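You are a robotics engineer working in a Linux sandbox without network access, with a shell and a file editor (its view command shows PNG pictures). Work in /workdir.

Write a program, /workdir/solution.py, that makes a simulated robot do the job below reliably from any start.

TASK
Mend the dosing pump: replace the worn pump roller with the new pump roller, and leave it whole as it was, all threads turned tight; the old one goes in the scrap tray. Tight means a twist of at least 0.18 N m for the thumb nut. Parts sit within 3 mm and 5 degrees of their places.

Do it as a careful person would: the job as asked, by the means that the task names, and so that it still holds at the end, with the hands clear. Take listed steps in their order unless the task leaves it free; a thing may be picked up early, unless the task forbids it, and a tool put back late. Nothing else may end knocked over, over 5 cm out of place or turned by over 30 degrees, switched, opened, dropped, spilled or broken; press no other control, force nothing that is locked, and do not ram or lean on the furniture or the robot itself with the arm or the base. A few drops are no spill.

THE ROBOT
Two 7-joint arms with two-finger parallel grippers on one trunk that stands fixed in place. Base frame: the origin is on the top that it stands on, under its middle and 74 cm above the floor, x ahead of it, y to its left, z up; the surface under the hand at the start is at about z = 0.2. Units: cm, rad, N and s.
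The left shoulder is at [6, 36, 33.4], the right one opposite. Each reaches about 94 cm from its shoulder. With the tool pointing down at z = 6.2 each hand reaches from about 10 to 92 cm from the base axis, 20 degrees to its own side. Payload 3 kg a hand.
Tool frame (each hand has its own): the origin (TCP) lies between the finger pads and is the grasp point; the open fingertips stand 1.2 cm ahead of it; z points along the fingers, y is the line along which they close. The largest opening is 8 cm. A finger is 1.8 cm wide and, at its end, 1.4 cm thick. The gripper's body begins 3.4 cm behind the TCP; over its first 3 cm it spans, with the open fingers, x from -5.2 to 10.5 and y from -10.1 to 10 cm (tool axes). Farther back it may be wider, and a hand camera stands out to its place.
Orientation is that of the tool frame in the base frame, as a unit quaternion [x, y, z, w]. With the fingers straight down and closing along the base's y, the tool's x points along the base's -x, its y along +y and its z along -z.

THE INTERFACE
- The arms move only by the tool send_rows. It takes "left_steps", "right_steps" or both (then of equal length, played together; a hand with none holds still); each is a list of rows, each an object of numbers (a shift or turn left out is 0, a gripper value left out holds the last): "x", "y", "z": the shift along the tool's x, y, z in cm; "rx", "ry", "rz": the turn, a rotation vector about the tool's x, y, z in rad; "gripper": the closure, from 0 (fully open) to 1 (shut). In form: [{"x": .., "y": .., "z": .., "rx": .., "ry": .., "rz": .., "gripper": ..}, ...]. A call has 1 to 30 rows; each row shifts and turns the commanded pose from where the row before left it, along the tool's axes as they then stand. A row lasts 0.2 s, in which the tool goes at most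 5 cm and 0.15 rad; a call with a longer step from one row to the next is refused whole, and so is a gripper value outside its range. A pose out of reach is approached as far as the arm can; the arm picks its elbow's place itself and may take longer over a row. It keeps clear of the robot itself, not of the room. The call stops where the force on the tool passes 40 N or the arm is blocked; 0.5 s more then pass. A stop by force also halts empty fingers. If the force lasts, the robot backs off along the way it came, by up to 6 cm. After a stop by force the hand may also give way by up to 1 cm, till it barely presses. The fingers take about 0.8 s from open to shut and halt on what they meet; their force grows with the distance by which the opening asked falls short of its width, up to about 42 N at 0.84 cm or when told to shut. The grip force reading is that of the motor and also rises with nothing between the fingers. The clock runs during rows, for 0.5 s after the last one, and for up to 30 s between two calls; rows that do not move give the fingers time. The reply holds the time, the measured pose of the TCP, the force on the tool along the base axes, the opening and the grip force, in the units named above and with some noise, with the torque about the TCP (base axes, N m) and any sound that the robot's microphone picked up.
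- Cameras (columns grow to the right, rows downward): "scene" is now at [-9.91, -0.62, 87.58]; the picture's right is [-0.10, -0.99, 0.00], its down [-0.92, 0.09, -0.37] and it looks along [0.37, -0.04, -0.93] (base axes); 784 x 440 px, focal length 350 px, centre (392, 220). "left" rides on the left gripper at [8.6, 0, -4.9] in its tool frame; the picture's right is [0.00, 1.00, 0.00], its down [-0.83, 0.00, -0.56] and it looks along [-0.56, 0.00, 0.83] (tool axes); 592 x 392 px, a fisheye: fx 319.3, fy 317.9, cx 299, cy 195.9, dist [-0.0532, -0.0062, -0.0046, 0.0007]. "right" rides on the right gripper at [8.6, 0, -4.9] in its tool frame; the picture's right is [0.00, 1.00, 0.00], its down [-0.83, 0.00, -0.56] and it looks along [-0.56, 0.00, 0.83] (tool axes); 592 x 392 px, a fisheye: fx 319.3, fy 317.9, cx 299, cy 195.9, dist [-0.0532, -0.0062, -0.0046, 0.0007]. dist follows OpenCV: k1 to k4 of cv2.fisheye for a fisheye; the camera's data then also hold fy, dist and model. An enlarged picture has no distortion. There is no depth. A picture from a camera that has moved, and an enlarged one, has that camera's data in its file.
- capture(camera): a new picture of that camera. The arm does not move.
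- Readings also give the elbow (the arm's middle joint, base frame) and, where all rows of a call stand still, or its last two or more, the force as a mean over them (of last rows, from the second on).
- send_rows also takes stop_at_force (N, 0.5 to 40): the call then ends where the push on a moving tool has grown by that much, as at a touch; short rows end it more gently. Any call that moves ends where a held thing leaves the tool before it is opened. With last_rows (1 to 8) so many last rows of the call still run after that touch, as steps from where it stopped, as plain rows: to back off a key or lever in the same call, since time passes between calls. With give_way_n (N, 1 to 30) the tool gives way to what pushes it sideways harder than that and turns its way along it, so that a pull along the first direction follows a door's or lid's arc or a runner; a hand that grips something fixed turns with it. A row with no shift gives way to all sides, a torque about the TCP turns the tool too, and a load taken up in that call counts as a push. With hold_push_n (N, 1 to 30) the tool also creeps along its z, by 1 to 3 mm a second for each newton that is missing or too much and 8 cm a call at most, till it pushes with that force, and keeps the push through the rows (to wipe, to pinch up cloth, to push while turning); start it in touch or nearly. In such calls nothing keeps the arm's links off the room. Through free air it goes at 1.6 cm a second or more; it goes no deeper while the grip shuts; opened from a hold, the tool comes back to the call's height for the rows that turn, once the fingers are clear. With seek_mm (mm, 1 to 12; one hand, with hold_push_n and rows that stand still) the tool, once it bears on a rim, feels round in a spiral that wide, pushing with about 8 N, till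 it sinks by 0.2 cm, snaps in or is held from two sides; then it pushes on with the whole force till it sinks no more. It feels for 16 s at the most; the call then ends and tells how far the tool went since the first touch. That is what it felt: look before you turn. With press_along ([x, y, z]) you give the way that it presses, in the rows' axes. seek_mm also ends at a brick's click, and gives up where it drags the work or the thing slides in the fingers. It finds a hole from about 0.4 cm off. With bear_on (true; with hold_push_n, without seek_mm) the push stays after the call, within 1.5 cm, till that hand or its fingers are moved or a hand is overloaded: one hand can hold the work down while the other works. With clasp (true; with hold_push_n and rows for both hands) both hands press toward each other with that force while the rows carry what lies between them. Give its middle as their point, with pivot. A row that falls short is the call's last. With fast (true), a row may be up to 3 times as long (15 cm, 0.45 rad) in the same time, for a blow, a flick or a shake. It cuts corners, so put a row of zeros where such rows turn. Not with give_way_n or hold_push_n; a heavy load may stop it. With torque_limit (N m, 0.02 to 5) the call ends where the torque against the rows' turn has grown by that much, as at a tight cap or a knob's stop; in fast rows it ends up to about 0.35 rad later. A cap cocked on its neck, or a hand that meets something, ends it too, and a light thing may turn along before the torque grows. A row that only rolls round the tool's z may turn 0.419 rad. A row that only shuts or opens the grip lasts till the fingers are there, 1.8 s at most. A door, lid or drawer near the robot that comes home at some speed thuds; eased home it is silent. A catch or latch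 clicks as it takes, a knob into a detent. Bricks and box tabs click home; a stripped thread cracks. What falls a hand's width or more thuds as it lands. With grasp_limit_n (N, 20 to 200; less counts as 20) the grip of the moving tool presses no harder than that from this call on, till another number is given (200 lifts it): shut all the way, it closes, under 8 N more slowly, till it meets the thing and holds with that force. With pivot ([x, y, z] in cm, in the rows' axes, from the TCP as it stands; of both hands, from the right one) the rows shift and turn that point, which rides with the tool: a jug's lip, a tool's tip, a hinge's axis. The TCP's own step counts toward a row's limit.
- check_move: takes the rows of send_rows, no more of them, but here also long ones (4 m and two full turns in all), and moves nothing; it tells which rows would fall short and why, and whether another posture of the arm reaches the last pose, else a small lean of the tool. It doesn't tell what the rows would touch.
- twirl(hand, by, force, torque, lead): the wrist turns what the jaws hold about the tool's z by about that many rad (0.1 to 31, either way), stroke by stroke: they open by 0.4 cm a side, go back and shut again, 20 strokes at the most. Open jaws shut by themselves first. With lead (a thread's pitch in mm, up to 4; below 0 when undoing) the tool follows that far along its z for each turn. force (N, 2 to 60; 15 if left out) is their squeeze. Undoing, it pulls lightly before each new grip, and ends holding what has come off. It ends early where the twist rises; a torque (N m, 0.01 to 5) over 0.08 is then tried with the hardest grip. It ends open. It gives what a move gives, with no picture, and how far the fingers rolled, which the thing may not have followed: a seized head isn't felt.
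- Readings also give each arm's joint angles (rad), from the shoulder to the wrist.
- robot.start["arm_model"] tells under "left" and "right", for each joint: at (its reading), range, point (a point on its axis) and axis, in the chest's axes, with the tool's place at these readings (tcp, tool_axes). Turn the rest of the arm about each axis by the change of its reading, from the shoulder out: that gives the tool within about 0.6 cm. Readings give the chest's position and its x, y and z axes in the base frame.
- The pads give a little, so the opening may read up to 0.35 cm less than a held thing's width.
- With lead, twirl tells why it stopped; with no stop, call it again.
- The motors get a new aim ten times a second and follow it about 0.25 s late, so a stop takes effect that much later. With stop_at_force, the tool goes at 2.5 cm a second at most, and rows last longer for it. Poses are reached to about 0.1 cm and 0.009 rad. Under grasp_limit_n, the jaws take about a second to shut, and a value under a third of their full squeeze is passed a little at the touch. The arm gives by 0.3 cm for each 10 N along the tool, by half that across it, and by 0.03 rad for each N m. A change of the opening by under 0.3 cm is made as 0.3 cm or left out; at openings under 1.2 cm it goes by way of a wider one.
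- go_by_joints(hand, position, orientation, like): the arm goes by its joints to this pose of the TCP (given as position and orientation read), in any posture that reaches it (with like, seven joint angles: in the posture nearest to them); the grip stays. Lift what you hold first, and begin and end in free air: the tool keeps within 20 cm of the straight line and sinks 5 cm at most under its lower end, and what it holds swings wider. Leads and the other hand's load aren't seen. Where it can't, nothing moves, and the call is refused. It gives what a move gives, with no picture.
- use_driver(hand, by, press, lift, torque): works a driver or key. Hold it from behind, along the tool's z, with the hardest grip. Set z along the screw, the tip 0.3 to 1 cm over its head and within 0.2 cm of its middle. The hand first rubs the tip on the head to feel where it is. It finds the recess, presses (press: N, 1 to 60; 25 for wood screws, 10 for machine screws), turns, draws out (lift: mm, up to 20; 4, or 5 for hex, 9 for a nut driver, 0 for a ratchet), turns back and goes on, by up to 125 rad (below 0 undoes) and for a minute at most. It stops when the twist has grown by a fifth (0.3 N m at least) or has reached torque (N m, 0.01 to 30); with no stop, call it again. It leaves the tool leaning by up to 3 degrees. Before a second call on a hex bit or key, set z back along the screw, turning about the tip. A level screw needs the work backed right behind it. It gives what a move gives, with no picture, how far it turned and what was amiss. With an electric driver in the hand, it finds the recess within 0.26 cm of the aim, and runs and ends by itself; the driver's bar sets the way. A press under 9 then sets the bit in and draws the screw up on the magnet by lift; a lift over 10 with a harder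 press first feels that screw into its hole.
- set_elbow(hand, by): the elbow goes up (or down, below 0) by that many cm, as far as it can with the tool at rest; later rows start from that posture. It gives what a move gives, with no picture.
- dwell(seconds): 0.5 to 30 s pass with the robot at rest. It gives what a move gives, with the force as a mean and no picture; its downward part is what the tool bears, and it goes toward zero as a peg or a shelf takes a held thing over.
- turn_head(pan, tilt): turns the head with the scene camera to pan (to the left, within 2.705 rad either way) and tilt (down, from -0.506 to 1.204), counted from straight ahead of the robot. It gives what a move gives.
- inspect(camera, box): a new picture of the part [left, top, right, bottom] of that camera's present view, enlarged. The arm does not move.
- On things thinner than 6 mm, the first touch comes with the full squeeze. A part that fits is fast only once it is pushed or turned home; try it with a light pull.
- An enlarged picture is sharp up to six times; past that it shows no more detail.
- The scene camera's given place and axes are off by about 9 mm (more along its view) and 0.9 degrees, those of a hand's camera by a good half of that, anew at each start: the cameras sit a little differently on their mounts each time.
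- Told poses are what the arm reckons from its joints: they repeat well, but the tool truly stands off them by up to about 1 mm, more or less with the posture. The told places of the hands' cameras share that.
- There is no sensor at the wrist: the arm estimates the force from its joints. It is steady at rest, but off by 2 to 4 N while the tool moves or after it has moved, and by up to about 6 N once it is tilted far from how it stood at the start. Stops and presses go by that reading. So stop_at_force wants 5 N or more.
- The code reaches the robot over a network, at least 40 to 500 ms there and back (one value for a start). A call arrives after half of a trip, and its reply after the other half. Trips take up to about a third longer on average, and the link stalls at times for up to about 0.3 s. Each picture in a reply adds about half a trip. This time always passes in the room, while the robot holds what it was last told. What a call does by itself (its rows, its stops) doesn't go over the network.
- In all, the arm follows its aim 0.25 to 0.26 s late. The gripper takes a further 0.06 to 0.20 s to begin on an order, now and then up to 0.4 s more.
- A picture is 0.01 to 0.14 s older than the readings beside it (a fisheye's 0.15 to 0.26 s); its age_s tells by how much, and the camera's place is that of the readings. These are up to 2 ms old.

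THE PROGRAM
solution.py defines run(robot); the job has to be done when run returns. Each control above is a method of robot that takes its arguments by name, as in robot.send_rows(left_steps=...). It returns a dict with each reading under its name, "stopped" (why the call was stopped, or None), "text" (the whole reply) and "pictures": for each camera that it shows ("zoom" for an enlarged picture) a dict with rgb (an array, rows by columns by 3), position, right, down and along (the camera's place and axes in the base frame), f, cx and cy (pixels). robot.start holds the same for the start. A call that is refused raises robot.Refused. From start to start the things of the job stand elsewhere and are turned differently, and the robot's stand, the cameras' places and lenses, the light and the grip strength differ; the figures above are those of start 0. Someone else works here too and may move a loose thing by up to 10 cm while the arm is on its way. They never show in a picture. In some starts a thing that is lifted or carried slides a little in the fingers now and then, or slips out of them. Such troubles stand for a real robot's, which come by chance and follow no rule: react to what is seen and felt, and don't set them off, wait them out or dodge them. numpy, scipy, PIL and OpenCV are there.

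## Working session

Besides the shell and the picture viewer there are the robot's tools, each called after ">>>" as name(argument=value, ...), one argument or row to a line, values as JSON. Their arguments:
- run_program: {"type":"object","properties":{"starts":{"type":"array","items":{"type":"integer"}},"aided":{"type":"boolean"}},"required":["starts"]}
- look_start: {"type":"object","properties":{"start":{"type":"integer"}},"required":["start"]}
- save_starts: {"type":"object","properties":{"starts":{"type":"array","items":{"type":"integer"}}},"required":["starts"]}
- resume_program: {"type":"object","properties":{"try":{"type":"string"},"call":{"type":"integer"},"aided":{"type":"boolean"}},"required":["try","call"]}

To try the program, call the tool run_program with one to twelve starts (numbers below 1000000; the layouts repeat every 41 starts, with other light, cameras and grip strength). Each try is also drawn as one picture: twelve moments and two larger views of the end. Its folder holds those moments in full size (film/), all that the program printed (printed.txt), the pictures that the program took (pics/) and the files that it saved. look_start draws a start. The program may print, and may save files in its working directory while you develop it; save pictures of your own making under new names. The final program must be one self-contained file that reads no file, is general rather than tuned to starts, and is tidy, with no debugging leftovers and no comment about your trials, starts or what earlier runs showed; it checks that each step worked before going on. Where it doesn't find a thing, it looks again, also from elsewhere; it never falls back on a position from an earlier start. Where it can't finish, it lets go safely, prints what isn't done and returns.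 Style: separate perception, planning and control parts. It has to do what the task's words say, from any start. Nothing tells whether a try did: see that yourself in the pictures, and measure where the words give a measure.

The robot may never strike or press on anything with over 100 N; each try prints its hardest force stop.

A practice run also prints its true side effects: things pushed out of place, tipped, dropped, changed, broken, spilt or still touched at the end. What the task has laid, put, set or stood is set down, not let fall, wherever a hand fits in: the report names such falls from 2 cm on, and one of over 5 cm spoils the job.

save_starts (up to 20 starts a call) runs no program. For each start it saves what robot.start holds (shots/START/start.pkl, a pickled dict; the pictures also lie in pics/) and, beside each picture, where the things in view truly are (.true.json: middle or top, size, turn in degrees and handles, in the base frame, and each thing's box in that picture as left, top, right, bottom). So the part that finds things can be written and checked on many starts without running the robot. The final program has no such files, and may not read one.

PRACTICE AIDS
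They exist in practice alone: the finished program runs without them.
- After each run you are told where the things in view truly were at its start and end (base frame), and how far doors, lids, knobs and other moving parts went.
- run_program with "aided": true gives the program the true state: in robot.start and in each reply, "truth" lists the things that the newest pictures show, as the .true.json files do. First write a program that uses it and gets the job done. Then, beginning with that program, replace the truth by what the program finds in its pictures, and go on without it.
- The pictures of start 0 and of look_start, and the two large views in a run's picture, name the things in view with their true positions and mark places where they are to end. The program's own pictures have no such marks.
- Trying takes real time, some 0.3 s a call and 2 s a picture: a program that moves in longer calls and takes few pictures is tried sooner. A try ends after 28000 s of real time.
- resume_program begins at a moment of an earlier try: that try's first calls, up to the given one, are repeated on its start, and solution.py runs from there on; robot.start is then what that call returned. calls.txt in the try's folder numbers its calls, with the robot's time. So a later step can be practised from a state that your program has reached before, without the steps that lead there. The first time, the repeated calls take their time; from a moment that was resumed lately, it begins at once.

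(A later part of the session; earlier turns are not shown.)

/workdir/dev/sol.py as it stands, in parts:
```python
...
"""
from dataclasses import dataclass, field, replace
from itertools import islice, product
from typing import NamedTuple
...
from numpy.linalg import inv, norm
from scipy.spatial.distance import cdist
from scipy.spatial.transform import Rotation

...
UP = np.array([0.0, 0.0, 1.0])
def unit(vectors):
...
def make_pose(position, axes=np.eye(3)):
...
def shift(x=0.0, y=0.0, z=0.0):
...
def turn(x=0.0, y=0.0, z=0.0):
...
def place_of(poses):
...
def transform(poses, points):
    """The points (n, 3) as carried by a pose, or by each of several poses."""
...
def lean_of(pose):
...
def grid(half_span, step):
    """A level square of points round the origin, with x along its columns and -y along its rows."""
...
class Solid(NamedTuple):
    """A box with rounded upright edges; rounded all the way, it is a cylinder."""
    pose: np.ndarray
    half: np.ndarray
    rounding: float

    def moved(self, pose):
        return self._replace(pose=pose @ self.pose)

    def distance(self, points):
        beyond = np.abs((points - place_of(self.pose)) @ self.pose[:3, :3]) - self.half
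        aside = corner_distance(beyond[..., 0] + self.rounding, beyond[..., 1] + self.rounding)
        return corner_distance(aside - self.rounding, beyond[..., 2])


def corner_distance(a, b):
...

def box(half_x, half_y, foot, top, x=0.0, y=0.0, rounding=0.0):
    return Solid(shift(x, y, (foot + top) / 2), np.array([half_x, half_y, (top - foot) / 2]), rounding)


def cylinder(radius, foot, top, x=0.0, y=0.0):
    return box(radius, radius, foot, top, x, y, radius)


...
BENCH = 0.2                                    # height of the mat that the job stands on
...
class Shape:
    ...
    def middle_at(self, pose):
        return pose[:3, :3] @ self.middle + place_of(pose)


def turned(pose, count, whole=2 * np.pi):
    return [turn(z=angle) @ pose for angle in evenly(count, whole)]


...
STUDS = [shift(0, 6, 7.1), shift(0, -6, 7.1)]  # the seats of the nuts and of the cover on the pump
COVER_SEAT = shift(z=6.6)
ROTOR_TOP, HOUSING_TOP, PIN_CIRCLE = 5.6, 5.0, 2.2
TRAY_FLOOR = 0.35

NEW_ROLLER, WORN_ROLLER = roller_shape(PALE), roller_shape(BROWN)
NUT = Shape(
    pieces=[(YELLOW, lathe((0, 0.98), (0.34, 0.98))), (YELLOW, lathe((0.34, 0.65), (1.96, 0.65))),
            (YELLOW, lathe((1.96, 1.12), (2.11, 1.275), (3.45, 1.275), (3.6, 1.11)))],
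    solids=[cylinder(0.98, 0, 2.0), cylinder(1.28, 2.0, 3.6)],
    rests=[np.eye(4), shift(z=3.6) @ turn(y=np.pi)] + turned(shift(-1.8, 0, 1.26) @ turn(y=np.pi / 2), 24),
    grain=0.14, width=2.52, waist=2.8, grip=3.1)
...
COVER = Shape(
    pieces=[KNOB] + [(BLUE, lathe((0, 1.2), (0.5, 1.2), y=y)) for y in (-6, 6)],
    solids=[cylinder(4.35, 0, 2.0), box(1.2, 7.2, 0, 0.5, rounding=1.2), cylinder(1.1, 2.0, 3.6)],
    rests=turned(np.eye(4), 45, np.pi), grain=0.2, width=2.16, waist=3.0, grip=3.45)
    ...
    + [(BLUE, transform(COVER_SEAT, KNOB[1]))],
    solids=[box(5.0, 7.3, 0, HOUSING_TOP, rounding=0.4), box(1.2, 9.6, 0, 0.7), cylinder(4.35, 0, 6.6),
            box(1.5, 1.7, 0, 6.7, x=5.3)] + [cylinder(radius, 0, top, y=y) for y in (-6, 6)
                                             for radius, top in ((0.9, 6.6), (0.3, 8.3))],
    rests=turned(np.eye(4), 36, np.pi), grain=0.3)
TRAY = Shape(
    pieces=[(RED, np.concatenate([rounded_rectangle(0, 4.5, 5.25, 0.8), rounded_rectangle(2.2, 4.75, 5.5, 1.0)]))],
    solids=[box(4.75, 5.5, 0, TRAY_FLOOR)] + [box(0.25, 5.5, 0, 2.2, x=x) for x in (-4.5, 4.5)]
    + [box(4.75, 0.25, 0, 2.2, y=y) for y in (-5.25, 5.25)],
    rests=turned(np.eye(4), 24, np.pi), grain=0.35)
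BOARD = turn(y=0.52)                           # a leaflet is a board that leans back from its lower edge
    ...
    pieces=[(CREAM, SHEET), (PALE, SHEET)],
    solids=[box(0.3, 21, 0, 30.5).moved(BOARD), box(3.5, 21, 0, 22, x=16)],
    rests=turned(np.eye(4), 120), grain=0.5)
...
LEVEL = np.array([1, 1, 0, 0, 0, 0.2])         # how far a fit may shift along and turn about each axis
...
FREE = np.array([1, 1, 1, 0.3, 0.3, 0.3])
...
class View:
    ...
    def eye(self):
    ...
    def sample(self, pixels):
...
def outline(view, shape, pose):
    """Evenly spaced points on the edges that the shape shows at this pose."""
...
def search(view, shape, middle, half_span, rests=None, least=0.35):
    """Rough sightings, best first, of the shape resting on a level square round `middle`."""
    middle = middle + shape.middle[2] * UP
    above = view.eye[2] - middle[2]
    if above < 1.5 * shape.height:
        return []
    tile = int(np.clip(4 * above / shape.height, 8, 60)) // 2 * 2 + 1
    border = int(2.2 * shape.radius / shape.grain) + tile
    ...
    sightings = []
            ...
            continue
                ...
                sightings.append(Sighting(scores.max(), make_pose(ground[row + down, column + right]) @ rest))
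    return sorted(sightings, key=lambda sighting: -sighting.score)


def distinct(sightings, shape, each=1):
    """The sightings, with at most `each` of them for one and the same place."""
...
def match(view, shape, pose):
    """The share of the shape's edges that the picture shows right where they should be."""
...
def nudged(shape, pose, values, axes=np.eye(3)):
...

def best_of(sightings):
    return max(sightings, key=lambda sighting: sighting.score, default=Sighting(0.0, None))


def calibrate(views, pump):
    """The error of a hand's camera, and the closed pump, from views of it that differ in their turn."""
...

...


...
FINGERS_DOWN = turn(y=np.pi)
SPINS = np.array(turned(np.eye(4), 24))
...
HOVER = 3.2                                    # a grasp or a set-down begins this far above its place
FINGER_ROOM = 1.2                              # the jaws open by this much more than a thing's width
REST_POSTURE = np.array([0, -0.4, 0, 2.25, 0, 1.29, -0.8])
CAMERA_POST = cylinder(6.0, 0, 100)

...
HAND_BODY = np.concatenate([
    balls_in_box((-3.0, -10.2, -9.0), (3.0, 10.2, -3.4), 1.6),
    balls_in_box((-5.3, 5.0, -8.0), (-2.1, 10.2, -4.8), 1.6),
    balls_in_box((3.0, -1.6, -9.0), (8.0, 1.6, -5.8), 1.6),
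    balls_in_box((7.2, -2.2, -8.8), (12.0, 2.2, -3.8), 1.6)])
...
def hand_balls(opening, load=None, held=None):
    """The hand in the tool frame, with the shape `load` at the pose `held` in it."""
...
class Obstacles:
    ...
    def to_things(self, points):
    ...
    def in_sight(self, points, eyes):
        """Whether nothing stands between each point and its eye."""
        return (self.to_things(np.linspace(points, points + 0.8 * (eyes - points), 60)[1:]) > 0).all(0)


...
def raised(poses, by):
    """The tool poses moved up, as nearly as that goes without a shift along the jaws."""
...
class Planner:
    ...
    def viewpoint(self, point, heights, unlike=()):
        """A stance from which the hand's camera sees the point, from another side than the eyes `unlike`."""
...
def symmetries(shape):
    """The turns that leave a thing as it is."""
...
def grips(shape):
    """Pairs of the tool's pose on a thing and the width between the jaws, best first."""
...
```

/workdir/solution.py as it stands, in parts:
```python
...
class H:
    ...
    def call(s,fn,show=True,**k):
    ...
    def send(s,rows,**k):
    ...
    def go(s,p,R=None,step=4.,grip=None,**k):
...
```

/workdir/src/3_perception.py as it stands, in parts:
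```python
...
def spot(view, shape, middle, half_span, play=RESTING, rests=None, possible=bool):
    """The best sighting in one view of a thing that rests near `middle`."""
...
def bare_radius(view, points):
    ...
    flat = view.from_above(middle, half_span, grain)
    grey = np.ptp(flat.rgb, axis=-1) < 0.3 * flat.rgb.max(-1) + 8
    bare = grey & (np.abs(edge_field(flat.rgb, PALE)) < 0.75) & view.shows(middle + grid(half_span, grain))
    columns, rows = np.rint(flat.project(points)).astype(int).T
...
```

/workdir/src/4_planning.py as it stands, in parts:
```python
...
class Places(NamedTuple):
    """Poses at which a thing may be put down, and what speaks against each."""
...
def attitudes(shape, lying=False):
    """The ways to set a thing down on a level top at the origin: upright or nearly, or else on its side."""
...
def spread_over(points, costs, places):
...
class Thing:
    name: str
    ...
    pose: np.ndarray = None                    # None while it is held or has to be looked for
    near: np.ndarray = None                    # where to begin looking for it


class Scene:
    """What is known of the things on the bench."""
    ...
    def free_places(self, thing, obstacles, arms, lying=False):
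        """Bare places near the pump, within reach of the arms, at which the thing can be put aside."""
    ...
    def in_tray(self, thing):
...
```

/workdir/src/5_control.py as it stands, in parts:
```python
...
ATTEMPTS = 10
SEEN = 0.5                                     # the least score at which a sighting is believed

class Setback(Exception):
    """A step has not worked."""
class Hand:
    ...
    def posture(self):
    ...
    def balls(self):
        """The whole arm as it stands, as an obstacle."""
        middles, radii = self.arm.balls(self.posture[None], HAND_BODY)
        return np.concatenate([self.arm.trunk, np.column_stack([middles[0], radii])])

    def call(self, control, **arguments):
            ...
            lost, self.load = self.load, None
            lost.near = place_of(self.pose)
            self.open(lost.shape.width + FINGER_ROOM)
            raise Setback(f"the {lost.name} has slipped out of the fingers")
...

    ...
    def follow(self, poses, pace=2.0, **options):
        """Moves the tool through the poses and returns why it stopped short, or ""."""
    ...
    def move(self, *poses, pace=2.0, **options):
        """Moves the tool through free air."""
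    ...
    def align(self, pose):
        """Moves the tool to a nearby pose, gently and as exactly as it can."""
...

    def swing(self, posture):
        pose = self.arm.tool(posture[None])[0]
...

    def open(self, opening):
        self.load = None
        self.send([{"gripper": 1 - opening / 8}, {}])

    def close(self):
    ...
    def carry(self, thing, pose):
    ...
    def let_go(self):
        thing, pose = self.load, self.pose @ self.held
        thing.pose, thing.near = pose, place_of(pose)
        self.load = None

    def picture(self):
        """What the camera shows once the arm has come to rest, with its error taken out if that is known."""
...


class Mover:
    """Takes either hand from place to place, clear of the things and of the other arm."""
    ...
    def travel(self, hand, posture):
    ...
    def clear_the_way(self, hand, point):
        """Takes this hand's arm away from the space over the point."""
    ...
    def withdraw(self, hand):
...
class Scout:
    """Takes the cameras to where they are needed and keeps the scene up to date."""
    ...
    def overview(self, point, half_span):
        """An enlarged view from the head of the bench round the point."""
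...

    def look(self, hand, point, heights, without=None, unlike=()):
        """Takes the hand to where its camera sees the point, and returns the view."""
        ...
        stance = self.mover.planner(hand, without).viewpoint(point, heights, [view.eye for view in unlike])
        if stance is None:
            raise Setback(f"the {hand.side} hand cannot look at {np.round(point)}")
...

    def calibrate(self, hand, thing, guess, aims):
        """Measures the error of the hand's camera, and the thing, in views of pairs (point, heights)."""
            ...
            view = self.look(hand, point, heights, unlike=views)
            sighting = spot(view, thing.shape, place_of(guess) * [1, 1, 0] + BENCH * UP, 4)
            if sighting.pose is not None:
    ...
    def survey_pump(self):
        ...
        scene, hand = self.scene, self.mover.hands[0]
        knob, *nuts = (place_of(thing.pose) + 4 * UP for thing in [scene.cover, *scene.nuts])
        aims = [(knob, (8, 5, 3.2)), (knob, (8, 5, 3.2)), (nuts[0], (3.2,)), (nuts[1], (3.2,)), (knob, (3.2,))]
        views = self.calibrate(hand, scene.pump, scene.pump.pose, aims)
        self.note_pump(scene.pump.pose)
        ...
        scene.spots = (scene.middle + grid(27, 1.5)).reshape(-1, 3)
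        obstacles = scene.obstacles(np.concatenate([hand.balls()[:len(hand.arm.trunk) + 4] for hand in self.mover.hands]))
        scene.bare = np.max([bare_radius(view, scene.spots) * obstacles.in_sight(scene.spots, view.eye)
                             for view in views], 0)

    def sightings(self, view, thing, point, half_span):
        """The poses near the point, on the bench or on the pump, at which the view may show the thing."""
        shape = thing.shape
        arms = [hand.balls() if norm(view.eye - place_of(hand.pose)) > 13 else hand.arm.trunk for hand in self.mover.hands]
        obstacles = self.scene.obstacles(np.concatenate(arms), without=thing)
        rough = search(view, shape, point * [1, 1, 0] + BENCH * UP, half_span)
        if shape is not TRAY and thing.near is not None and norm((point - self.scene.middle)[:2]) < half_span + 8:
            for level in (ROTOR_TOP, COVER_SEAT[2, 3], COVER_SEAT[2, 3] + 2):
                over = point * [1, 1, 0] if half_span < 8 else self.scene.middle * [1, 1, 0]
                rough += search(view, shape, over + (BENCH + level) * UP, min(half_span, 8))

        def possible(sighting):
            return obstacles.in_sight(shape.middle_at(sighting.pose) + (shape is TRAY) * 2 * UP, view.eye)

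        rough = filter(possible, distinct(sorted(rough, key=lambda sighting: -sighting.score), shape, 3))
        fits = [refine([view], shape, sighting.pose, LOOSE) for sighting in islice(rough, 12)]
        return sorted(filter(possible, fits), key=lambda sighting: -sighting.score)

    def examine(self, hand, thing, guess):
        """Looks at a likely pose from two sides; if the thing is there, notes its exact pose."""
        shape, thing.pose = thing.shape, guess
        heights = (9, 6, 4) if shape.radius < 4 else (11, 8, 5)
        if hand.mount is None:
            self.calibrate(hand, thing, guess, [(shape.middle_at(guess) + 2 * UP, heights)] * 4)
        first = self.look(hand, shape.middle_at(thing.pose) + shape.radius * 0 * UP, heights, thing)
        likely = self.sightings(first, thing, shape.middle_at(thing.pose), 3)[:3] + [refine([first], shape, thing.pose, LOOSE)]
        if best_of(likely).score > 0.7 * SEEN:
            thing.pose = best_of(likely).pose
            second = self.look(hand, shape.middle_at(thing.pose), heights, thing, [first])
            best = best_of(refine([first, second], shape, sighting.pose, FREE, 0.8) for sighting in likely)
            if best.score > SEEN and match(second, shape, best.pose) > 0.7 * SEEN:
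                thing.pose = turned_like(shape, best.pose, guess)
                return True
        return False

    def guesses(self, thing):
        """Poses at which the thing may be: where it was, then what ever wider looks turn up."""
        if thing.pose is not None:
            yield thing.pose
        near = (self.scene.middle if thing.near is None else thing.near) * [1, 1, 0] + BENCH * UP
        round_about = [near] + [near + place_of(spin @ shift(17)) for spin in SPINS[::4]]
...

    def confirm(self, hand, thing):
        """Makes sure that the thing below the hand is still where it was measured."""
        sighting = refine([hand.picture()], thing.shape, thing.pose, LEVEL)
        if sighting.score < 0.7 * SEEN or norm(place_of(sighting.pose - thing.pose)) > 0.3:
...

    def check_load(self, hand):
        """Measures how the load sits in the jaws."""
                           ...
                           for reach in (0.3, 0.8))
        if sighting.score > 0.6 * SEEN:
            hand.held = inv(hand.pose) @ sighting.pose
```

```bash
cd /workdir; cat > dev/ed.py <<'E'
def edit(p,*pairs):
    s=open(p).read()
    for pair in pairs:
        if len(pair)==2:
            a,b=pair; assert s.count(a)>=1,('missing',a); s=s.replace(a,b)
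        else:
            a,z,b=pair; i=s.index(a); j=s.index(z,i) if z else len(s); s=s[:i]+b+s[j:]
    open(p,'w').write(s)
G,M,V,P,C=['/workdir/src/'+n+'.py' for n in('1_geometry','2_models','3_perception','4_planning','5_control')]
E
cd dev; python - <<'E'
from ed import *
edit(G,("from dataclasses","from contextlib import suppress\nfrom dataclasses"),("from itertools","from functools import partial\nfrom itertools"),
("from scipy.spatial.distance","from scipy.interpolate import interp1d\nfrom scipy.spatial.distance"),("import Rotation","import Rotation, Slerp"),
("    rounding: float\n","    rounding: float\n    wall: float                                # if less than its half width, it is hollow\n"),
("""self.rounding, beyond[..., 1] + self.rounding)
        return corner_distance(aside - self.rounding, beyond[..., 2])""","""self.rounding, beyond[..., 1] + self.rounding) - self.rounding
        return corner_distance(np.maximum(aside, -aside - self.wall), beyond[..., 2])"""),
("rounding=0.0):","rounding=0.0, wall=np.inf):"),("/ 2]), rounding)","/ 2]), rounding, wall)"),
("def cylinder(radius, foot, top, x=0.0, y=0.0):","def cylinder(radius, foot, top, x=0.0, y=0.0, wall=np.inf):"),("x, y, radius)","x, y, radius, wall)"))
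edit(M,("        return pose[:3, :3] @ self.middle + place_of(pose)\n","""        return pose[:3, :3] @ self.middle + place_of(pose)

    def top_at(self, pose):
        return np.append(self.middle_at(pose)[:2], transform(pose, self.points)[:, 2].max())
"""),
("    solids=[box(5.0, 7.3","    rests=turned(np.eye(4), 36","""    solids=[box(5.0, 7.3, 0, 5.0, rounding=0.4), box(1.2, 9.6, 0, 0.7), box(1.5, 1.7, 0, 6.7, x=5.3),
            cylinder(4.35, 0, ROTOR_TOP), cylinder(4.35, 0, 6.6, wall=1.1)]
    + [cylinder(radius, 0, top, y=y) for y in (-6, 6) for radius, top in ((0.9, 6.6), (0.3, STUD_TOP))],
"""),
("ROTOR_TOP, HOUSING_TOP, PIN_CIRCLE = 5.6, 5.0, 2.2","ROTOR_TOP, STUD_TOP, PIN_CIRCLE = 5.6, 8.3, 2.2"),
("    solids=[box(4.75, 5.5, 0, TRAY_FLOOR)]","    rests=","    solids=[box(4.3, 5.05, 0, TRAY_FLOOR, rounding=1.0), box(4.65, 5.4, 0, 2.2, rounding=1.0, wall=0.5)],\n"),
("box(0.3, 21, 0, 30.5).moved(BOARD), box(3.5, 21, 0, 22, x=16)","box(3.5, 21.5, 0, 31, x=3).moved(BOARD), box(5, 21.5, 0, 16, x=15)"))
edit(V,("FREE = ","LOOSE = np.array([1, 1, 0.15, 0.06, 0.06, 0.3])\nIN_JAWS = np.array([0.15, 0.03, 0.15, 0.005, 0.08, 0.05])\nFREE = "),
("def calibrate(",'''def is_white(view, shape, pose):
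    """Whether the inside of the outline is colourless and light."""
    pixels = outline(view, shape, pose).pixels
    inside = view.sample((0.75 * pixels + 0.25 * pixels.mean(0))[None])[0]
    return is_grey(inside).mean() > 0.8 and np.percentile(inside, 80) > 0.9 * min(np.median(view.rgb), 150)


def is_grey(rgb):
    return np.ptp(rgb, axis=-1) < 0.3 * rgb.max(-1) + 8


def settled(views, shape, pose, before):
    """The fitted pose made unique: upright if it nearly is, and turned as before or with its y level."""
    if shape.reversible and lean_of(pose) > np.pi / 2:
        pose = pose @ shift(z=shape.height) @ turn(y=np.pi)
    if lean_of(pose) < 0.08:
        upright = nudged(shape, pose, np.append(np.zeros(3), np.cross(pose[:3, 2], UP)))
        pose = refine(views, shape, upright, LEVEL + [0, 0, 1, 0, 0, 0]).pose
    if shape in (COVER, TRAY):
        return max(turned_in_place(pose, 2), key=lambda option: option[:3, 1] @ before[:3, 1])
    return pose @ turn(z=np.arctan2(pose[2, 1], pose[2, 0]))


def calibrate('''.replace("turned_in_place(pose, 2)","pose, pose @ turn(z=np.pi)")),
("""    grey = np.ptp(flat.rgb, axis=-1) < 0.3 * flat.rgb.max(-1) + 8
    bare = grey &""","    bare = is_grey(flat.rgb) &"))
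edit(P,("cylinder(6.0, 0, 100)","cylinder(6.0, 0, 70).moved(turn(y=-0.2))"),
("points + 0.8 * (eyes - points), 60)[1:]","eyes - 5 * unit(eyes - points), 50)[1:]"))
edit(C,("            lost.near = place_of(self.pose)\n","            lost.last = self.pose @ self.held\n"),
("        thing, pose = self.load, self.pose @ self.held\n","        self.load = None\n","        self.load.pose = self.load.last = self.pose @ self.held\n"),
("        self.load = None\n        self.send([{\"gripper\": 1 -","        self.send([{\"gripper\": 1 -"),
("self.arm.balls(self.posture[None], HAND_BODY)","self.arm.balls(self.posture[None], hand_balls(self.width))"),
("(place_of(thing.pose) + 4 * UP for","(thing.shape.top_at(thing.pose) for"),
("[(knob, (8, 5, 3.2)), (knob, (8, 5, 3.2)), (nuts[0], (3.2,)), (nuts[1], (3.2,)), (knob, (3.2,))]","[(knob, CLOSE_LOOK), (knob, CLOSE_LOOK)] + [(point, CLOSE_LOOK[-1:]) for point in (*nuts, knob)]"),
("SEEN = 0.5 ","CLOSE_LOOK, WIDE_LOOK = (7.0, 4.5, 2.7), (20.0, 15.0, 11.0)  # heights of the TCP over what is looked at, best first\nSEEN = 0.5 "),
("        obstacles = scene.obstacles(np.concatenate([hand.balls()[:len","        scene.bare","        obstacles = scene.obstacles(np.concatenate([hand.balls() for hand in self.mover.hands]))\n"),
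("    def sightings(","    def confirm(",'''    def sightings(self, view, thing, point, half_span):
        """The poses near the point, on the bench or on the pump, at which a fresh view may show the thing."""
        shape = thing.shape
        obstacles = self.scene.obstacles(np.concatenate([hand.balls() for hand in self.mover.hands]), without=thing)
        rough = search(view, shape, on_bench(point), half_span)
        if shape is not TRAY and thing.last is not None and norm(on_bench(point) - self.scene.middle) < half_span + 7:
            over = on_bench(point) if half_span < 8 else self.scene.middle
            for level in (ROTOR_TOP, COVER_SEAT[2, 3] + 0.3, COVER_SEAT[2, 3] + 2):
                rough += search(view, shape, over + level * UP, min(half_span, 8))

        def possible(sighting):
            return (obstacles.in_sight(shape.top_at(sighting.pose), view.eye)
                    and np.mean(obstacles.to_things(transform(sighting.pose, shape.points)) < -0.2) < 0.2
                    and (shape is not NEW_ROLLER or is_white(view, shape, sighting.pose)))

        rough = filter(possible, distinct(best_first(rough), shape, 3))
        return best_first(filter(possible, (refine([view], shape, each.pose, LOOSE) for each in islice(rough, 12))))

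    def examine(self, hand, thing, guess):
        """Looks at a likely pose from two sides; if the thing is there, notes its exact pose."""
        shape, thing.pose = thing.shape, guess
        if hand.mount is None:
            self.calibrate(hand, thing, [(shape.top_at(guess), CLOSE_LOOK)] * 4)
        first = self.look(hand, shape.top_at(thing.pose), CLOSE_LOOK, thing)
        likely = self.sightings(first, thing, shape.top_at(thing.pose), 3)[:3]
        likely.append(refine([first], shape, thing.pose, LOOSE))
        if best_of(likely).score < GLIMPSED:
            return False
        thing.pose = best_of(likely).pose
        views = [first, self.look(hand, shape.top_at(thing.pose), CLOSE_LOOK, thing, unlike=[first])]
        best = best_of(refine(views, shape, sighting.pose, FREE, 0.8) for sighting in likely)
        if best.score < SEEN or min(match(view, shape, best.pose) for view in views) < GLIMPSED:
            return False
        thing.pose = thing.last = settled(views, shape, best.pose, guess if thing.last is None else thing.last)
        return True

    def guesses(self, thing):
        """Poses at which the thing may be: where it was, then what ever wider looks turn up."""
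        if thing.pose is not None:
            yield thing.pose
        hand = self.mover.hands[0]
        near = self.scene.middle if thing.last is None else on_bench(place_of(thing.last))
        round_about = [near] + [near + place_of(spin @ shift(18)) for spin in SPINS[::4]]
        looks = [(hand.picture, near)] + [(partial(self.overview, point, 16), point) for point in round_about]
        looks += [(partial(self.look, hand, point + UP, WIDE_LOOK), point) for point in round_about]
        for look, point in looks:
            with suppress(Setback):
                found = distinct(self.sightings(look(), thing, point, 18), thing.shape)
                yield from (sighting.pose for sighting in islice(found, 2) if sighting.score > SEEN)

    def locate(self, thing):
        """Finds the thing and measures its pose from close by."""
        tried = []
        for guess in self.guesses(thing):
            top = thing.shape.top_at(guess)
            hands = (hand for hand in self.mover.hands if self.viewpoint(hand, top, CLOSE_LOOK, thing))
            hand = next(hands, None) if sum(norm(top - before) < 1.5 for before in tried) < 2 else None
            if hand and self.examine(hand, thing, guess):
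                return
            tried.append(top)
            thing.pose = None
        raise Setback(f"the {thing.name} is not to be found")

    def find_worn_roller(self):
        """Finds the worn roller in the open pump, and returns the seat that it stands on."""
        scene, roller = self.scene, self.scene.worn_roller
        view = self.look(self.mover.hands[0], scene.middle + (ROTOR_TOP + 2.3) * UP, CLOSE_LOOK)
        sighting = spot(view, roller.shape, scene.middle + ROTOR_TOP * UP, 3, LEVEL, [np.eye(4)])
        if sighting.score < SEEN or abs(norm((place_of(sighting.pose) - scene.middle)[:2]) - PIN_CIRCLE) > 0.4:
            raise Setback("no worn roller is to be seen in the pump")
        others = [make_pose(scene.middle) @ spin @ make_pose(-scene.middle) @ sighting.pose for spin in SPINS[8::8]]
        scene.rotor = [roller.shape.solids[0].moved(pose) for pose in others] + [PIN.moved(sighting.pose)]
        roller.pose = sighting.pose
        self.locate(roller)
        return make_pose(np.append(place_of(roller.pose)[:2], BENCH + ROTOR_TOP))

    def keep_track(self):
        """Looks from the head whether things on the bench have been moved."""
        for thing in self.scene.loose:
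            if thing.pose is not None and place_of(thing.pose)[2] < 2:
                view = self.overview(place_of(thing.pose), 14)
                if refine([view], thing.shape, thing.pose, LEVEL, 0.8).score < GLIMPSED:
                    sighting = best_of(self.sightings(view, thing, place_of(thing.pose), 11))
                    if sighting.score > SEEN:
                        thing.pose = sighting.pose

'''),("0.7 * SEEN","GLIMPSED"),("0.6 * SEEN","GLIMPSED"),
("SEEN = 0.5                                     # the least score at which a sighting is believed","SEEN, GLIMPSED = 0.5, 0.35                     # the least scores of a thing in plain view, and of one partly hidden"),
("def calibrate(self, hand, thing, guess, aims)","def calibrate(self, hand, thing, aims)"),("place_of(guess) * [1, 1, 0] + BENCH * UP","on_bench(place_of(thing.pose))"),
("scene.pump, scene.pump.pose, aims","scene.pump, aims"))
edit(V,("    return sorted(sightings, key=lambda sighting: -sighting.score)\n","    return best_first(sightings)\n"),
("def best_of(","def best_first(sightings):\n    return sorted(sightings, key=lambda sighting: -sighting.score)\n\n\ndef best_of("))
edit(M,("def turned(","def on_bench(point):\n    return np.append(point[:2], BENCH)\n\n\ndef turned("),("TRAY_FLOOR = 0.35\n","PIN = cylinder(0.25, 0, 2.1)\nTRAY_FLOOR = 0.35\n"))
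edit(P,("    near: np.ndarray = None                    # where to begin looking for it","    last: np.ndarray = None                    # the last pose that it was known to have"))
open(C,'a').write('''class Aside:
    """A goal for a thing: any free place on the bench."""
    any_grip = True

    def __init__(self, scout, lying=False):
        self.scout, self.scene, self.mover, self.lying = scout, scout.scene, scout.mover, lying

    def prepare(self):
        self.scout.keep_track()

    def suits(self, held):
        return True

    def places(self, hand, thing):
        arms = {hand.arm, self.mover.hands[0].arm}
        return self.scene.free_places(thing, self.mover.planner(hand, thing).obstacles, arms, self.lying)

    def put(self, hand, pose):
        """Lowers the load until the ground bears it, and lets go."""
        tool = pose @ inv(hand.held)
        hand.move(raised(tool, 0.8), pace=0.5, stop_at_force=2 * TOUCH)
        if not hand.follow([raised(tool, -1.0)], pace=0.1, stop_at_force=TOUCH):
            raise Setback(f"nothing bears the {hand.load.name}")
        hand.release()

    def reached(self, thing):
        return thing.shape.middle_at(thing.pose)[2] < 3 and not self.scene.in_tray(thing)


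class IntoTray(Aside):
    """A goal for a thing: the floor of the scrap tray."""

    def prepare(self):
        self.scout.locate(self.scene.tray)

    def places(self, hand, thing):
        offsets = grid(1.5, 1.5).reshape(-1, 3)
        either_way = Places(*map(np.concatenate, zip(attitudes(thing.shape), attitudes(thing.shape, lying=True))))
        return spread_over(transform(self.scene.tray.pose, offsets + TRAY_FLOOR * UP), norm(offsets, axis=1), either_way)

    def reached(self, thing):
        self.scout.locate(self.scene.tray)
        return self.scene.in_tray(thing)


class OntoSeat:
    """A goal for a thing: a seat on the pump, with pins or studs `depth` cm long that go into the thing."""
    any_grip = False

    def __init__(self, scout, seat, depth):
        self.scout, self.seat, self.depth = scout, seat, depth

    def prepare(self):
        pass

    def suits(self, held):
        return lean_of(held @ FINGERS_DOWN) < 0.3

    def places(self, hand, thing):
        poses = self.seat @ symmetries(thing.shape)[:len(SPINS)]
        return Places(poses, np.zeros(len(poses)))

    def slide_on(self, hand, pose, enough):
        """Slides the load down until it is no more than `enough` cm over its seat, feeling for the hole if need be."""
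        def gap():
            return place_of(hand.pose @ hand.held - pose)[2]

        hand.align(shift(z=self.depth + 0.5) @ pose @ inv(hand.held))
        self.scout.check_load(hand)
        if not self.suits(hand.held):
            raise Setback(f"the {hand.load.name} has shifted in the jaws")
        hand.align(shift(z=self.depth + 0.25) @ pose @ inv(hand.held))
        hand.follow([shift(z=-0.4) @ pose @ inv(hand.held)], pace=0.1, stop_at_force=TOUCH)
        if gap() > enough:
            hand.send([{}] * 5, hold_push_n=15, seek_mm=3)
        if gap() > enough:
            hand.move(shift(z=HOVER) @ pose @ inv(hand.held), pace=0.5)
            raise Setback(f"the {hand.load.name} does not go onto its seat")

    def put(self, hand, pose):
        self.slide_on(hand, pose, 0.25)
        hand.release()

    def reached(self, thing):
        return norm(place_of(thing.pose - self.seat)) < 0.25 and lean_of(thing.pose) < 0.07


class OntoStud(OntoSeat):
    """A goal for a nut: screwed down tight on a stud."""

    def __init__(self, scout, seat):
        super().__init__(scout, seat, BENCH + STUD_TOP - seat[2, 3])

    def suits(self, held):
        return lean_of(held @ FINGERS_DOWN) < 0.07 and norm(place_of(held)[:2]) < 0.2

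    def put(self, hand, pose):
        self.slide_on(hand, pose, self.depth - 0.1)
        hand.let_go()
        if "torque asked" not in hand.twirl(1, lowest=place_of(self.seat)[2] + NUT.grip, torque=TIGHTENING):
            raise Setback("the nut does not come tight")


class Fitter:
    """Moves things to their goals, and checks each time that they are there."""

    def __init__(self, scout):
        self.scout, self.scene, self.mover = scout, scout.scene, scout.mover
        self.halfway = [Aside(scout), Aside(scout, lying=True)]  # for things that have to be gripped anew

    def bring(self, thing, goal):
        placed = False
        for _ in range(ATTEMPTS):
            try:
                hand = next((hand for hand in self.mover.hands if hand.load is thing), None)
                if hand:
                    self.put(hand, self.halfway)
                    continue
                self.scout.locate(thing)
                if placed and goal.reached(thing):
                    return
                placed = False
                placed = self.put(*self.pick(thing, goal)) is goal
            except Setback as setback:
                print(f"Trying again, as {setback}.")
        raise Setback(f"the {thing.name} could not be brought to its place")

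    def plan_pick(self, hand, thing, goal):
        """A stance to take the thing with a grip that also lets it be put at the goal, and the grip's width."""
        planner, places = self.mover.planner(hand, thing), goal.places(hand, thing)
        for grip, width in grips(thing.shape):
            if goal.suits(inv(grip)):
                balls = hand_balls(width + FINGER_ROOM)
                stance = planner.stance(thing.pose @ symmetries(thing.shape) @ grip, balls, HOVER)
                if stance and planner.stance(places.poses @ grip, balls, HOVER, costs=places.costs):
                    return stance, grip, width
        return None

    def pick(self, thing, goal):
        """Takes the thing up. Returns the hand, and the goals that are open to it, best first."""
        goals = [goal, *self.halfway]
        main, other = self.mover.hands
        for hand, first in ((main, 0), (main, 1), (main, 2), (other, 1), (other, 2)):
            self.mover.clear_the_way(self.mover.other(hand), place_of(thing.pose))
            plan = self.plan_pick(hand, thing, goals[first])
            if plan and hand is other and self.scout.examine(hand, thing, thing.pose):
                plan = self.plan_pick(hand, thing, goals[first])
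            if plan:
                self.take(hand, thing, *plan)
                return hand, goals[first:]
        raise Setback(f"no hand can get at the {thing.name}")

    def take(self, hand, thing, stance, grip, width):
        hand.open(width + FINGER_ROOM)
        self.mover.travel(hand, stance.posture)
        tool = make_pose(self.scout.confirm(hand, thing)) @ stance.pose
        try:
            hand.align(raised(tool, 1.5))
            hand.align(tool)
            studs = place_of(self.scene.pump.pose @ STUDS)
            if thing.shape is NUT and norm((place_of(thing.pose) - studs) / [0.5, 0.5, 1.5], axis=1).min() < 1:
                if "come off" not in hand.twirl(-1):
                    raise Setback(f"the {thing.name} does not come off")
                tool = hand.pose
            hand.close()
            if abs(hand.width - width + 0.1) > 0.35:
                raise Setback(f"the jaws have missed the {thing.name}")
        except Setback:
            hand.open(width + FINGER_ROOM)
            hand.move(raised(hand.pose, HOVER), pace=1.0)
            raise
        hand.carry(thing, tool @ inv(grip))
        self.scout.check_load(hand)
        hand.move(make_pose(place_of(raised(stance.pose, HOVER) - stance.pose) * UP
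                            + (stance.pose - hand.pose)[2, 3] * UP) @ hand.pose, pace=0.5, stop_at_force=35)
        self.scout.check_load(hand)

    def put(self, hand, goals):
        """Puts the load at the first of the goals that can be reached as it is held, and returns that goal."""
        thing = hand.load
        for goal in (goal for goal in goals if goal.suits(hand.held)):
            goal.prepare()
            places, balls = goal.places(hand, thing), hand_balls(hand.width + FINGER_ROOM)
            stance = self.mover.planner(hand).stance(places.poses @ inv(hand.held), balls, HOVER, costs=places.costs)
            if stance:
                pose = stance.pose @ hand.held
                self.mover.travel(hand, stance.posture)
                self.scout.check_load(hand)
                try:
                    goal.put(hand, pose)
                finally:
                    hand.rise_to(stance.pose[2, 3] + HOVER)
                return goal
        raise Setback(f"there is no way to put the {thing.name} down")

    def let_go(self):
        """Puts down whatever is still held, as gently as can be."""
        for hand in self.mover.hands:
            with suppress(Setback):
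                if hand.load:
                    self.put(hand, self.halfway)
            with suppress(Setback):
                if hand.load:
                    hand.follow([shift(z=-hand.pose[2, 3]) @ hand.pose], pace=0.3, stop_at_force=TOUCH)
                    hand.release()


class Repair:
    """The job, step by step."""

    def __init__(self, robot):
        self.scene = Scene()
        self.mover = Mover(robot, self.scene)
        self.scout = Scout(robot, self.scene, self.mover)
        self.fitter = Fitter(self.scout)
        self.pin = None                        # the seat of the roller that is changed

    def look_round(self):
        persist(self.scout.find_pump)
        persist(self.scout.survey_pump)
        persist(self.scout.locate, self.scene.tray)
        persist(self.scout.locate, self.scene.new_roller)

    def take_off_the_nuts(self):
        for nut in self.scene.nuts:
            self.fitter.bring(nut, Aside(self.scout))

    def take_off_the_cover(self):
        self.fitter.bring(self.scene.cover, Aside(self.scout))

    def scrap_the_worn_roller(self):
        self.pin = persist(self.scout.find_worn_roller)
        self.fitter.bring(self.scene.worn_roller, IntoTray(self.scout))

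    def fit_the_new_roller(self):
        self.fitter.bring(self.scene.new_roller, OntoSeat(self.scout, self.pin, NEW_ROLLER.height))

    def put_the_cover_back(self):
        seat = self.scene.pump.pose @ COVER_SEAT
        self.fitter.bring(self.scene.cover, OntoSeat(self.scout, seat, STUD_TOP - COVER_SEAT[2, 3]))

    def screw_the_nuts_tight(self):
        for nut, stud in zip(self.scene.nuts, STUDS):
            self.fitter.bring(nut, OntoStud(self.scout, self.scene.pump.pose @ stud))

    def carry_out(self):
        steps = [self.look_round, self.take_off_the_nuts, self.take_off_the_cover, self.scrap_the_worn_roller,
                 self.fit_the_new_roller, self.put_the_cover_back, self.screw_the_nuts_tight]
        try:
            while steps:
                steps[0]()
                print(f"Done: {steps.pop(0).__name__.replace('_', ' ')}.")
        except Setback as setback:
            print(f"Giving up, as {setback}.")
        finally:
            self.fitter.let_go()
            for hand in self.mover.hands:
                with suppress(Setback):
                    self.mover.withdraw(hand)
            if steps:
                print(f"Not done: {', '.join(step.__name__.replace('_', ' ') for step in steps)}.")


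def persist(step, *arguments):
    """Runs a step, and again if it meets a setback."""
    for _ in range(2):
        try:
            return step(*arguments)
        except Setback as setback:
            print(f"Trying again, as {setback}.")
    return step(*arguments)


def run(robot):
    Repair(robot).carry_out()
''')
edit(C,("    any_grip = True\n",""),("    any_grip = False\n",""),
("        hand.move(make_pose(place_of(raised(stance.pose, HOVER)","        self.scout.check_load(hand)\n\n    def put(self, hand, goals)","        hand.rise_to(stance.pose[2, 3] + HOVER)\n"),
("            hand.move(raised(hand.pose, HOVER), pace=1.0)\n","            hand.rise_to(stance.pose[2, 3] + HOVER)\n"),
("            hand.move(shift(z=HOVER) @ pose @ inv(hand.held), pace=0.5)\n",""),
("    def swing(self",'''    def rise_to(self, height):
        self.move(raised(self.pose, max(height - self.pose[2, 3], 0.5)), pace=0.5, stop_at_force=35)

    def swing(self'''),
("    def picture(self",'''    def release(self):
        self.let_go()
        self.open(self.load_width + FINGER_ROOM)

    def twirl(self, way, lowest=np.inf, **options):
        """Turns a nut on (way 1) or off (-1) until that comes to an end, and returns how it ended."""
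        start = place_of(self.pose)
        for turns in range(3, 18, 3):
            stopped = self.call("twirl", hand=self.side, by=way * 6 * np.pi, force=25, lead=way * PITCH, **options)
            if stopped:
                return stopped
            height = start[2] - way * turns * PITCH / 10
            self.align(make_pose(np.append(start[:2], max(height, min(lowest, start[2]))), self.pose[:3, :3]))
        return ""

    def picture(self'''),
('''        """Makes sure that the thing below the hand is still where it was measured."""
''','    def check_load','''        """Makes sure that the thing below the hand is still where it was measured; returns the small difference."""
        sighting = refine([hand.picture()], thing.shape, thing.pose, LEVEL)
        offset = thing.shape.middle_at(sighting.pose) - thing.shape.middle_at(thing.pose)
        if sighting.score < GLIMPSED or norm(offset) > 0.3:
            raise Setback(f"the {thing.name} is no longer where it was")
        return offset

'''),
('''    def look(self, hand, point, heights, without=None, unlike=()):''','        if stance is None:','''    def viewpoint(self, hand, point, heights, without=None, unlike=()):
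        self.scene.examined = max(self.scene.examined, norm((point - self.scene.middle)[:2]) + 18)
        self.mover.clear_the_way(self.mover.other(hand), point)
        return self.mover.planner(hand, without).viewpoint(point, heights, [view.eye for view in unlike])

    def look(self, hand, point, heights, without=None, unlike=()):
        """Takes the hand to where its camera sees the point, and returns the view."""
        stance = self.viewpoint(hand, point, heights, without, unlike)
'''))
E
cat > /workdir/dev/wrap.py <<'E'


# ---------------- development wrapper ----------------
import sys as _sys, pickle as _pickle, time as _time, traceback as _tb
np.set_printoptions(precision=2, suppress=True, linewidth=200)
_LOG = []; _ST = {'t': 0, 'truth': [], 'tag': ''}
_NAMES = {'first thumb nut': 'thumb nut', 'second thumb nut': 'thumb nut', 'cover': 'pump cover', 'new roller': 'pump roller', 'worn roller': 'worn pump roller', 'scrap tray': 'doser scrap'}
_OUT = None
def _say(*a):
    print(f"[{_ST['t']:.0f}]", *a, file=_OUT, flush=True)
def _err(thing, pose):
    if pose is None: return 'None'
    mid = thing.shape.middle_at(pose); s = f'{mid} lean {np.degrees(lean_of(pose)):.1f}'
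    ts = [x for x in _ST['truth'] if x['name'] == _NAMES.get(thing.name)]
    if ts:
        x = min(ts, key=lambda x: norm(mid - x.get('centre', x.get('top'))))
        s += f" ERR {mid - x.get('centre', x.get('top'))} truetilt {x.get('tilt')}"
        if thing.name == 'cover': s += f" yawerr {(np.degrees(np.arctan2(pose[1,0],pose[0,0])) - x['yaw']) % 180 - 90:.1f}"
    return s
class _Robot:
    def __init__(s, r): s.r = r; s.start = r.start; s.Refused = r.Refused; s.n = 0
    def __getattr__(s, name):
        def f(**k):
            s.n += 1
            try: r = getattr(s.r, name)(**k)
            except s.Refused as e:
                _say('   REFUSED', name, e, {a: b for a, b in k.items() if 'steps' not in a}); raise
            _ST['t'] = r.get('time_s', _ST['t'])
            if r.get('pictures'):
                t = r.get('truth', []); _ST['truth'] = t['things'] if isinstance(t, dict) else t
                for cam, p in r['pictures'].items():
                    p = dict(p); p['png'] = cv2.imencode('.jpg', p.pop('rgb'), [1, 97, cv2.IMWRITE_JPEG_SAMPLING_FACTOR, cv2.IMWRITE_JPEG_SAMPLING_FACTOR_444])[1]
                    _LOG.append(dict(tag=_ST['tag'], cam=k.get('camera'), pic=p, truth=_ST['truth'], mount={h.side: h.mount for h in _ST['job'].mover.hands}, head_error=_ST['job'].scout.head_error))
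                    _say(f'   .pic {len(_LOG)-1} {cam}')
            side = k.get('hand') or ('left' if 'left_steps' in k else 'right' if 'right_steps' in k else None)
            if side and side + '_position' in r:
                g = lambda n: np.array(r[side + '_' + n])
                _say(f"   .{s.n} {name} {side[0]} {len(k.get(side + '_steps', []))}", {a: (round(b, 2) if isinstance(b, float) else b) for a, b in k.items() if a not in ('hand', 'position', 'orientation', 'like') and 'steps' not in a}, g('position'), 'F', g('ft_force'), 'Mz', g('moment')[2], 'w', g('width'), 'q', g('joint angles'), r.get('fingers rolled', ''), ('STOP ' + r['stopped']) if r['stopped'] else '', r['text'].split('\n')[-1] if 'seek_mm' in k else '')
            if name == 'check_move' and 'fall short' in r['text']: _say('   check_move:', r['text'][:200])
            return r
        return f
def _trace(cls, name, show):
    old = getattr(cls, name)
    def new(self, *a, **k):
        t0 = _time.process_time(); out = old(self, *a, **k)
        s = show(self, out, *a, **k)
        if s is not None: _say(f'{name}: {s} (pic {len(_LOG)-1}, cpu {_time.process_time()-t0:.1f})')
        return out
    setattr(cls, name, new)
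_refine = refine
def refine(*a, **k):
    out = _refine(*a, **k); _ST['score'] = out.score; return out
_trace(Scout, 'examine', lambda s, o, h, t, g: f"{t.name} {o} sc {_ST['score']:.2f} {_err(t, t.pose)}")
_trace(Scout, 'confirm', lambda s, o, h, t: f"{t.name} {o} sc {_ST['score']:.2f} {_err(t, make_pose(o) @ t.pose)}")
_trace(Scout, 'check_load', lambda s, o, h: f"{h.load.name} sc {_ST['score']:.2f} held {place_of(h.held)} {np.degrees(np.arctan2(h.held[0,2], -h.held[2,2])):.1f} {_err(h.load, h.pose @ h.held)}")
_trace(Scout, 'survey_pump', lambda s, o: f"{s.mover.hands[0].side} {s.mover.hands[0].mount} {s.scene.middle} head {s.head_error} leaflet {place_of(s.scene.leaflet.pose)} bare {(s.scene.bare > 2).sum()}")
_trace(Scout, 'sightings', lambda s, o, v, t, p, h: f"{t.name} at {p} " + ' '.join(f'{x.score:.2f}{t.shape.middle_at(x.pose).round(1)}' for x in islice(distinct(o, t.shape), 3)) if h > 5 else None)
_trace(Fitter, 'plan_pick', lambda s, o, h, t, g: f"{t.name} {h.side} {type(g).__name__} " + (f"cost {o[0].cost:.1f} slant {np.degrees(np.arctan2(-o[1][0,2], -o[1][2,2])):.0f}" if o else 'none'))
_trace(Planner, 'joint_way', lambda s, o, g, r: f"{o and len(o)} from {s.posture} to {g}")
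_print = print
def print(*a, **k):
    if 'file' not in k: _say('SAY', *a)
    _print(*a, **k)
def _main(robot):
    _ST['job'] = Repair(robot); _ST['job'].carry_out()
def run(robot):
    global _OUT
    _OUT = open('out.txt', 'w')
    try: _main(_Robot(robot))
    except Exception: _tb.print_exc(file=_OUT); _print('EXCEPTION')
    _OUT.close(); _pickle.dump(_LOG, open('log.pkl', 'wb'))
E
cat > /workdir/dev/build.sh <<'E'
cd /workdir; cat src/[1-5]_*.py > dev/sol.py
if [ "$1" = final ]; then cp dev/sol.py solution.py; elif [ "$1" = dev ]; then cat dev/sol.py dev/wrap.py $2 > solution.py; fi
python -m pyflakes dev/sol.py 2>/dev/null || python -m py_compile dev/sol.py
E
sh build.sh dev; wc -l sol.py
```

```text
1589 sol.py
```

```bash
cd /workdir; wc -l src/*; python -c "import pyflakes" ; python -c "
import sys; sys.path.insert(0,'dev'); import sol"
```

```text
  115 src/1_geometry.py
  111 src/2_models.py
  272 src/3_perception.py
  408 src/4_planning.py
  683 src/5_control.py
 1589 totalTraceback (most recent call last):
  File "<string>", line 1, in <module>
    import pyflakes
ModuleNotFoundError: No module named 'pyflakes'
```

>>> run_program(
  starts=[0],
  aided=true,
)

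```text
start 0: the program ran to its end; ended at 1413 s after 851 calls; force stops 0; side effects: none; picture: runs/008_start0/film.png
truly, at the start (base frame, cm): pump roller middle [17.1, 14.5, 1.3], turned 62.0 degrees; pump roller middle [27.1, 8.6, 6.9], turned -90.0 degrees; pump roller middle [27.1, 12.4, 6.9], turned -90.0 degrees; pump cover middle [26.0, 10.5, 8.6], turned -90.0 degrees; thumb nut middle [26.0, 16.5, 9.1], turned -90.0 degrees; thumb nut middle [26.0, 4.5, 9.1], turned -90.0 degrees; worn pump roller middle [23.8, 10.5, 6.9], turned -90.0 degrees; doser scrap top [19.6, -8.2, 0.6], turned -76.0 degrees; coffee cup middle [81.2, -3.9, 17.3], turned -20.0 degrees; dosing pump leaflet middle [49.3, 10.0, 13.5], turned -87.0 degrees; onion end middle [80.0, 14.1, 15.9], turned -70.0 degrees; saucer middle [79.0, -17.0, 14.9], turned -90.0 degrees; carrot end middle [85.9, 13.2, 15.8], turned -79.0 degrees; dinner plate middle [83.5, 16.5, 15.2], turned -50.0 degrees; cabbage stalk middle [83.0, 19.0, 16.0], turned -90.0 degrees; cutlery cup middle [78.0, -32.5, 20.3], turned -90.0 degrees
truly, at the end (base frame, cm): pump roller middle [17.1, 14.5, 1.3], turned 62.0 degrees; pump roller middle [27.1, 8.6, 6.9], turned -90.0 degrees; pump roller middle [27.1, 12.4, 6.9], turned -90.0 degrees; pump cover middle [11.1, 17.9, 1.8], turned 30.0 degrees; thumb nut middle [29.0, 26.9, 2.0], turned -76.0 degrees; thumb nut middle [10.9, 9.1, 1.8], turned -121.0 degrees; worn pump roller middle [19.4, -8.0, 1.7], turned 115.0 degrees; doser scrap top [19.6, -8.2, 0.6], turned -76.0 degrees; dosing pump leaflet middle [49.3, 10.0, 13.5], turned -87.0 degrees; flushing cap middle [36.7, -23.0, 1.0], turned -90.0 degrees; drive jet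 middle [36.7, -28.5, 1.1], turned -90.0 degrees; wash arm middle [43.5, -31.2, 1.5], turned -90.0 degrees; saucer middle [79.0, -17.0, 14.9], turned -90.0 degrees; cutlery cup middle [78.0, -32.5, 20.3], turned -90.0 degrees; flushing cap middle [29.2, -25.5, 1.0], turned -90.0 degrees
Trying again, as the views of the pump do not agree.
Done: look round.
Done: take off the nuts.
Trying again, as the robot refused go_by_joints: it found no way there; nothing moved.
Trying again, as the robot refused go_by_joints: it found no way there; nothing moved.
Done: take off the cover.
Trying again, as the scrap tray is not to be found.
Trying again, as the scrap tray is not to be found.
Trying again, as the scrap tray is not to be found.
Trying again, as the scrap tray is not to be found.
Trying again, as the scrap tray is not to be found.
Trying again, as the scrap tray is not to be found.
Trying again, as the scrap tray is not to be found.
Trying again, as the scrap tray is not to be found.
Trying again, as the scrap tray is not to be found.
Giving up, as the worn roller could not be brought to its place.
Not done: scrap the worn roller, fit the new roller, put the cover back, screw the nuts tight.
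```

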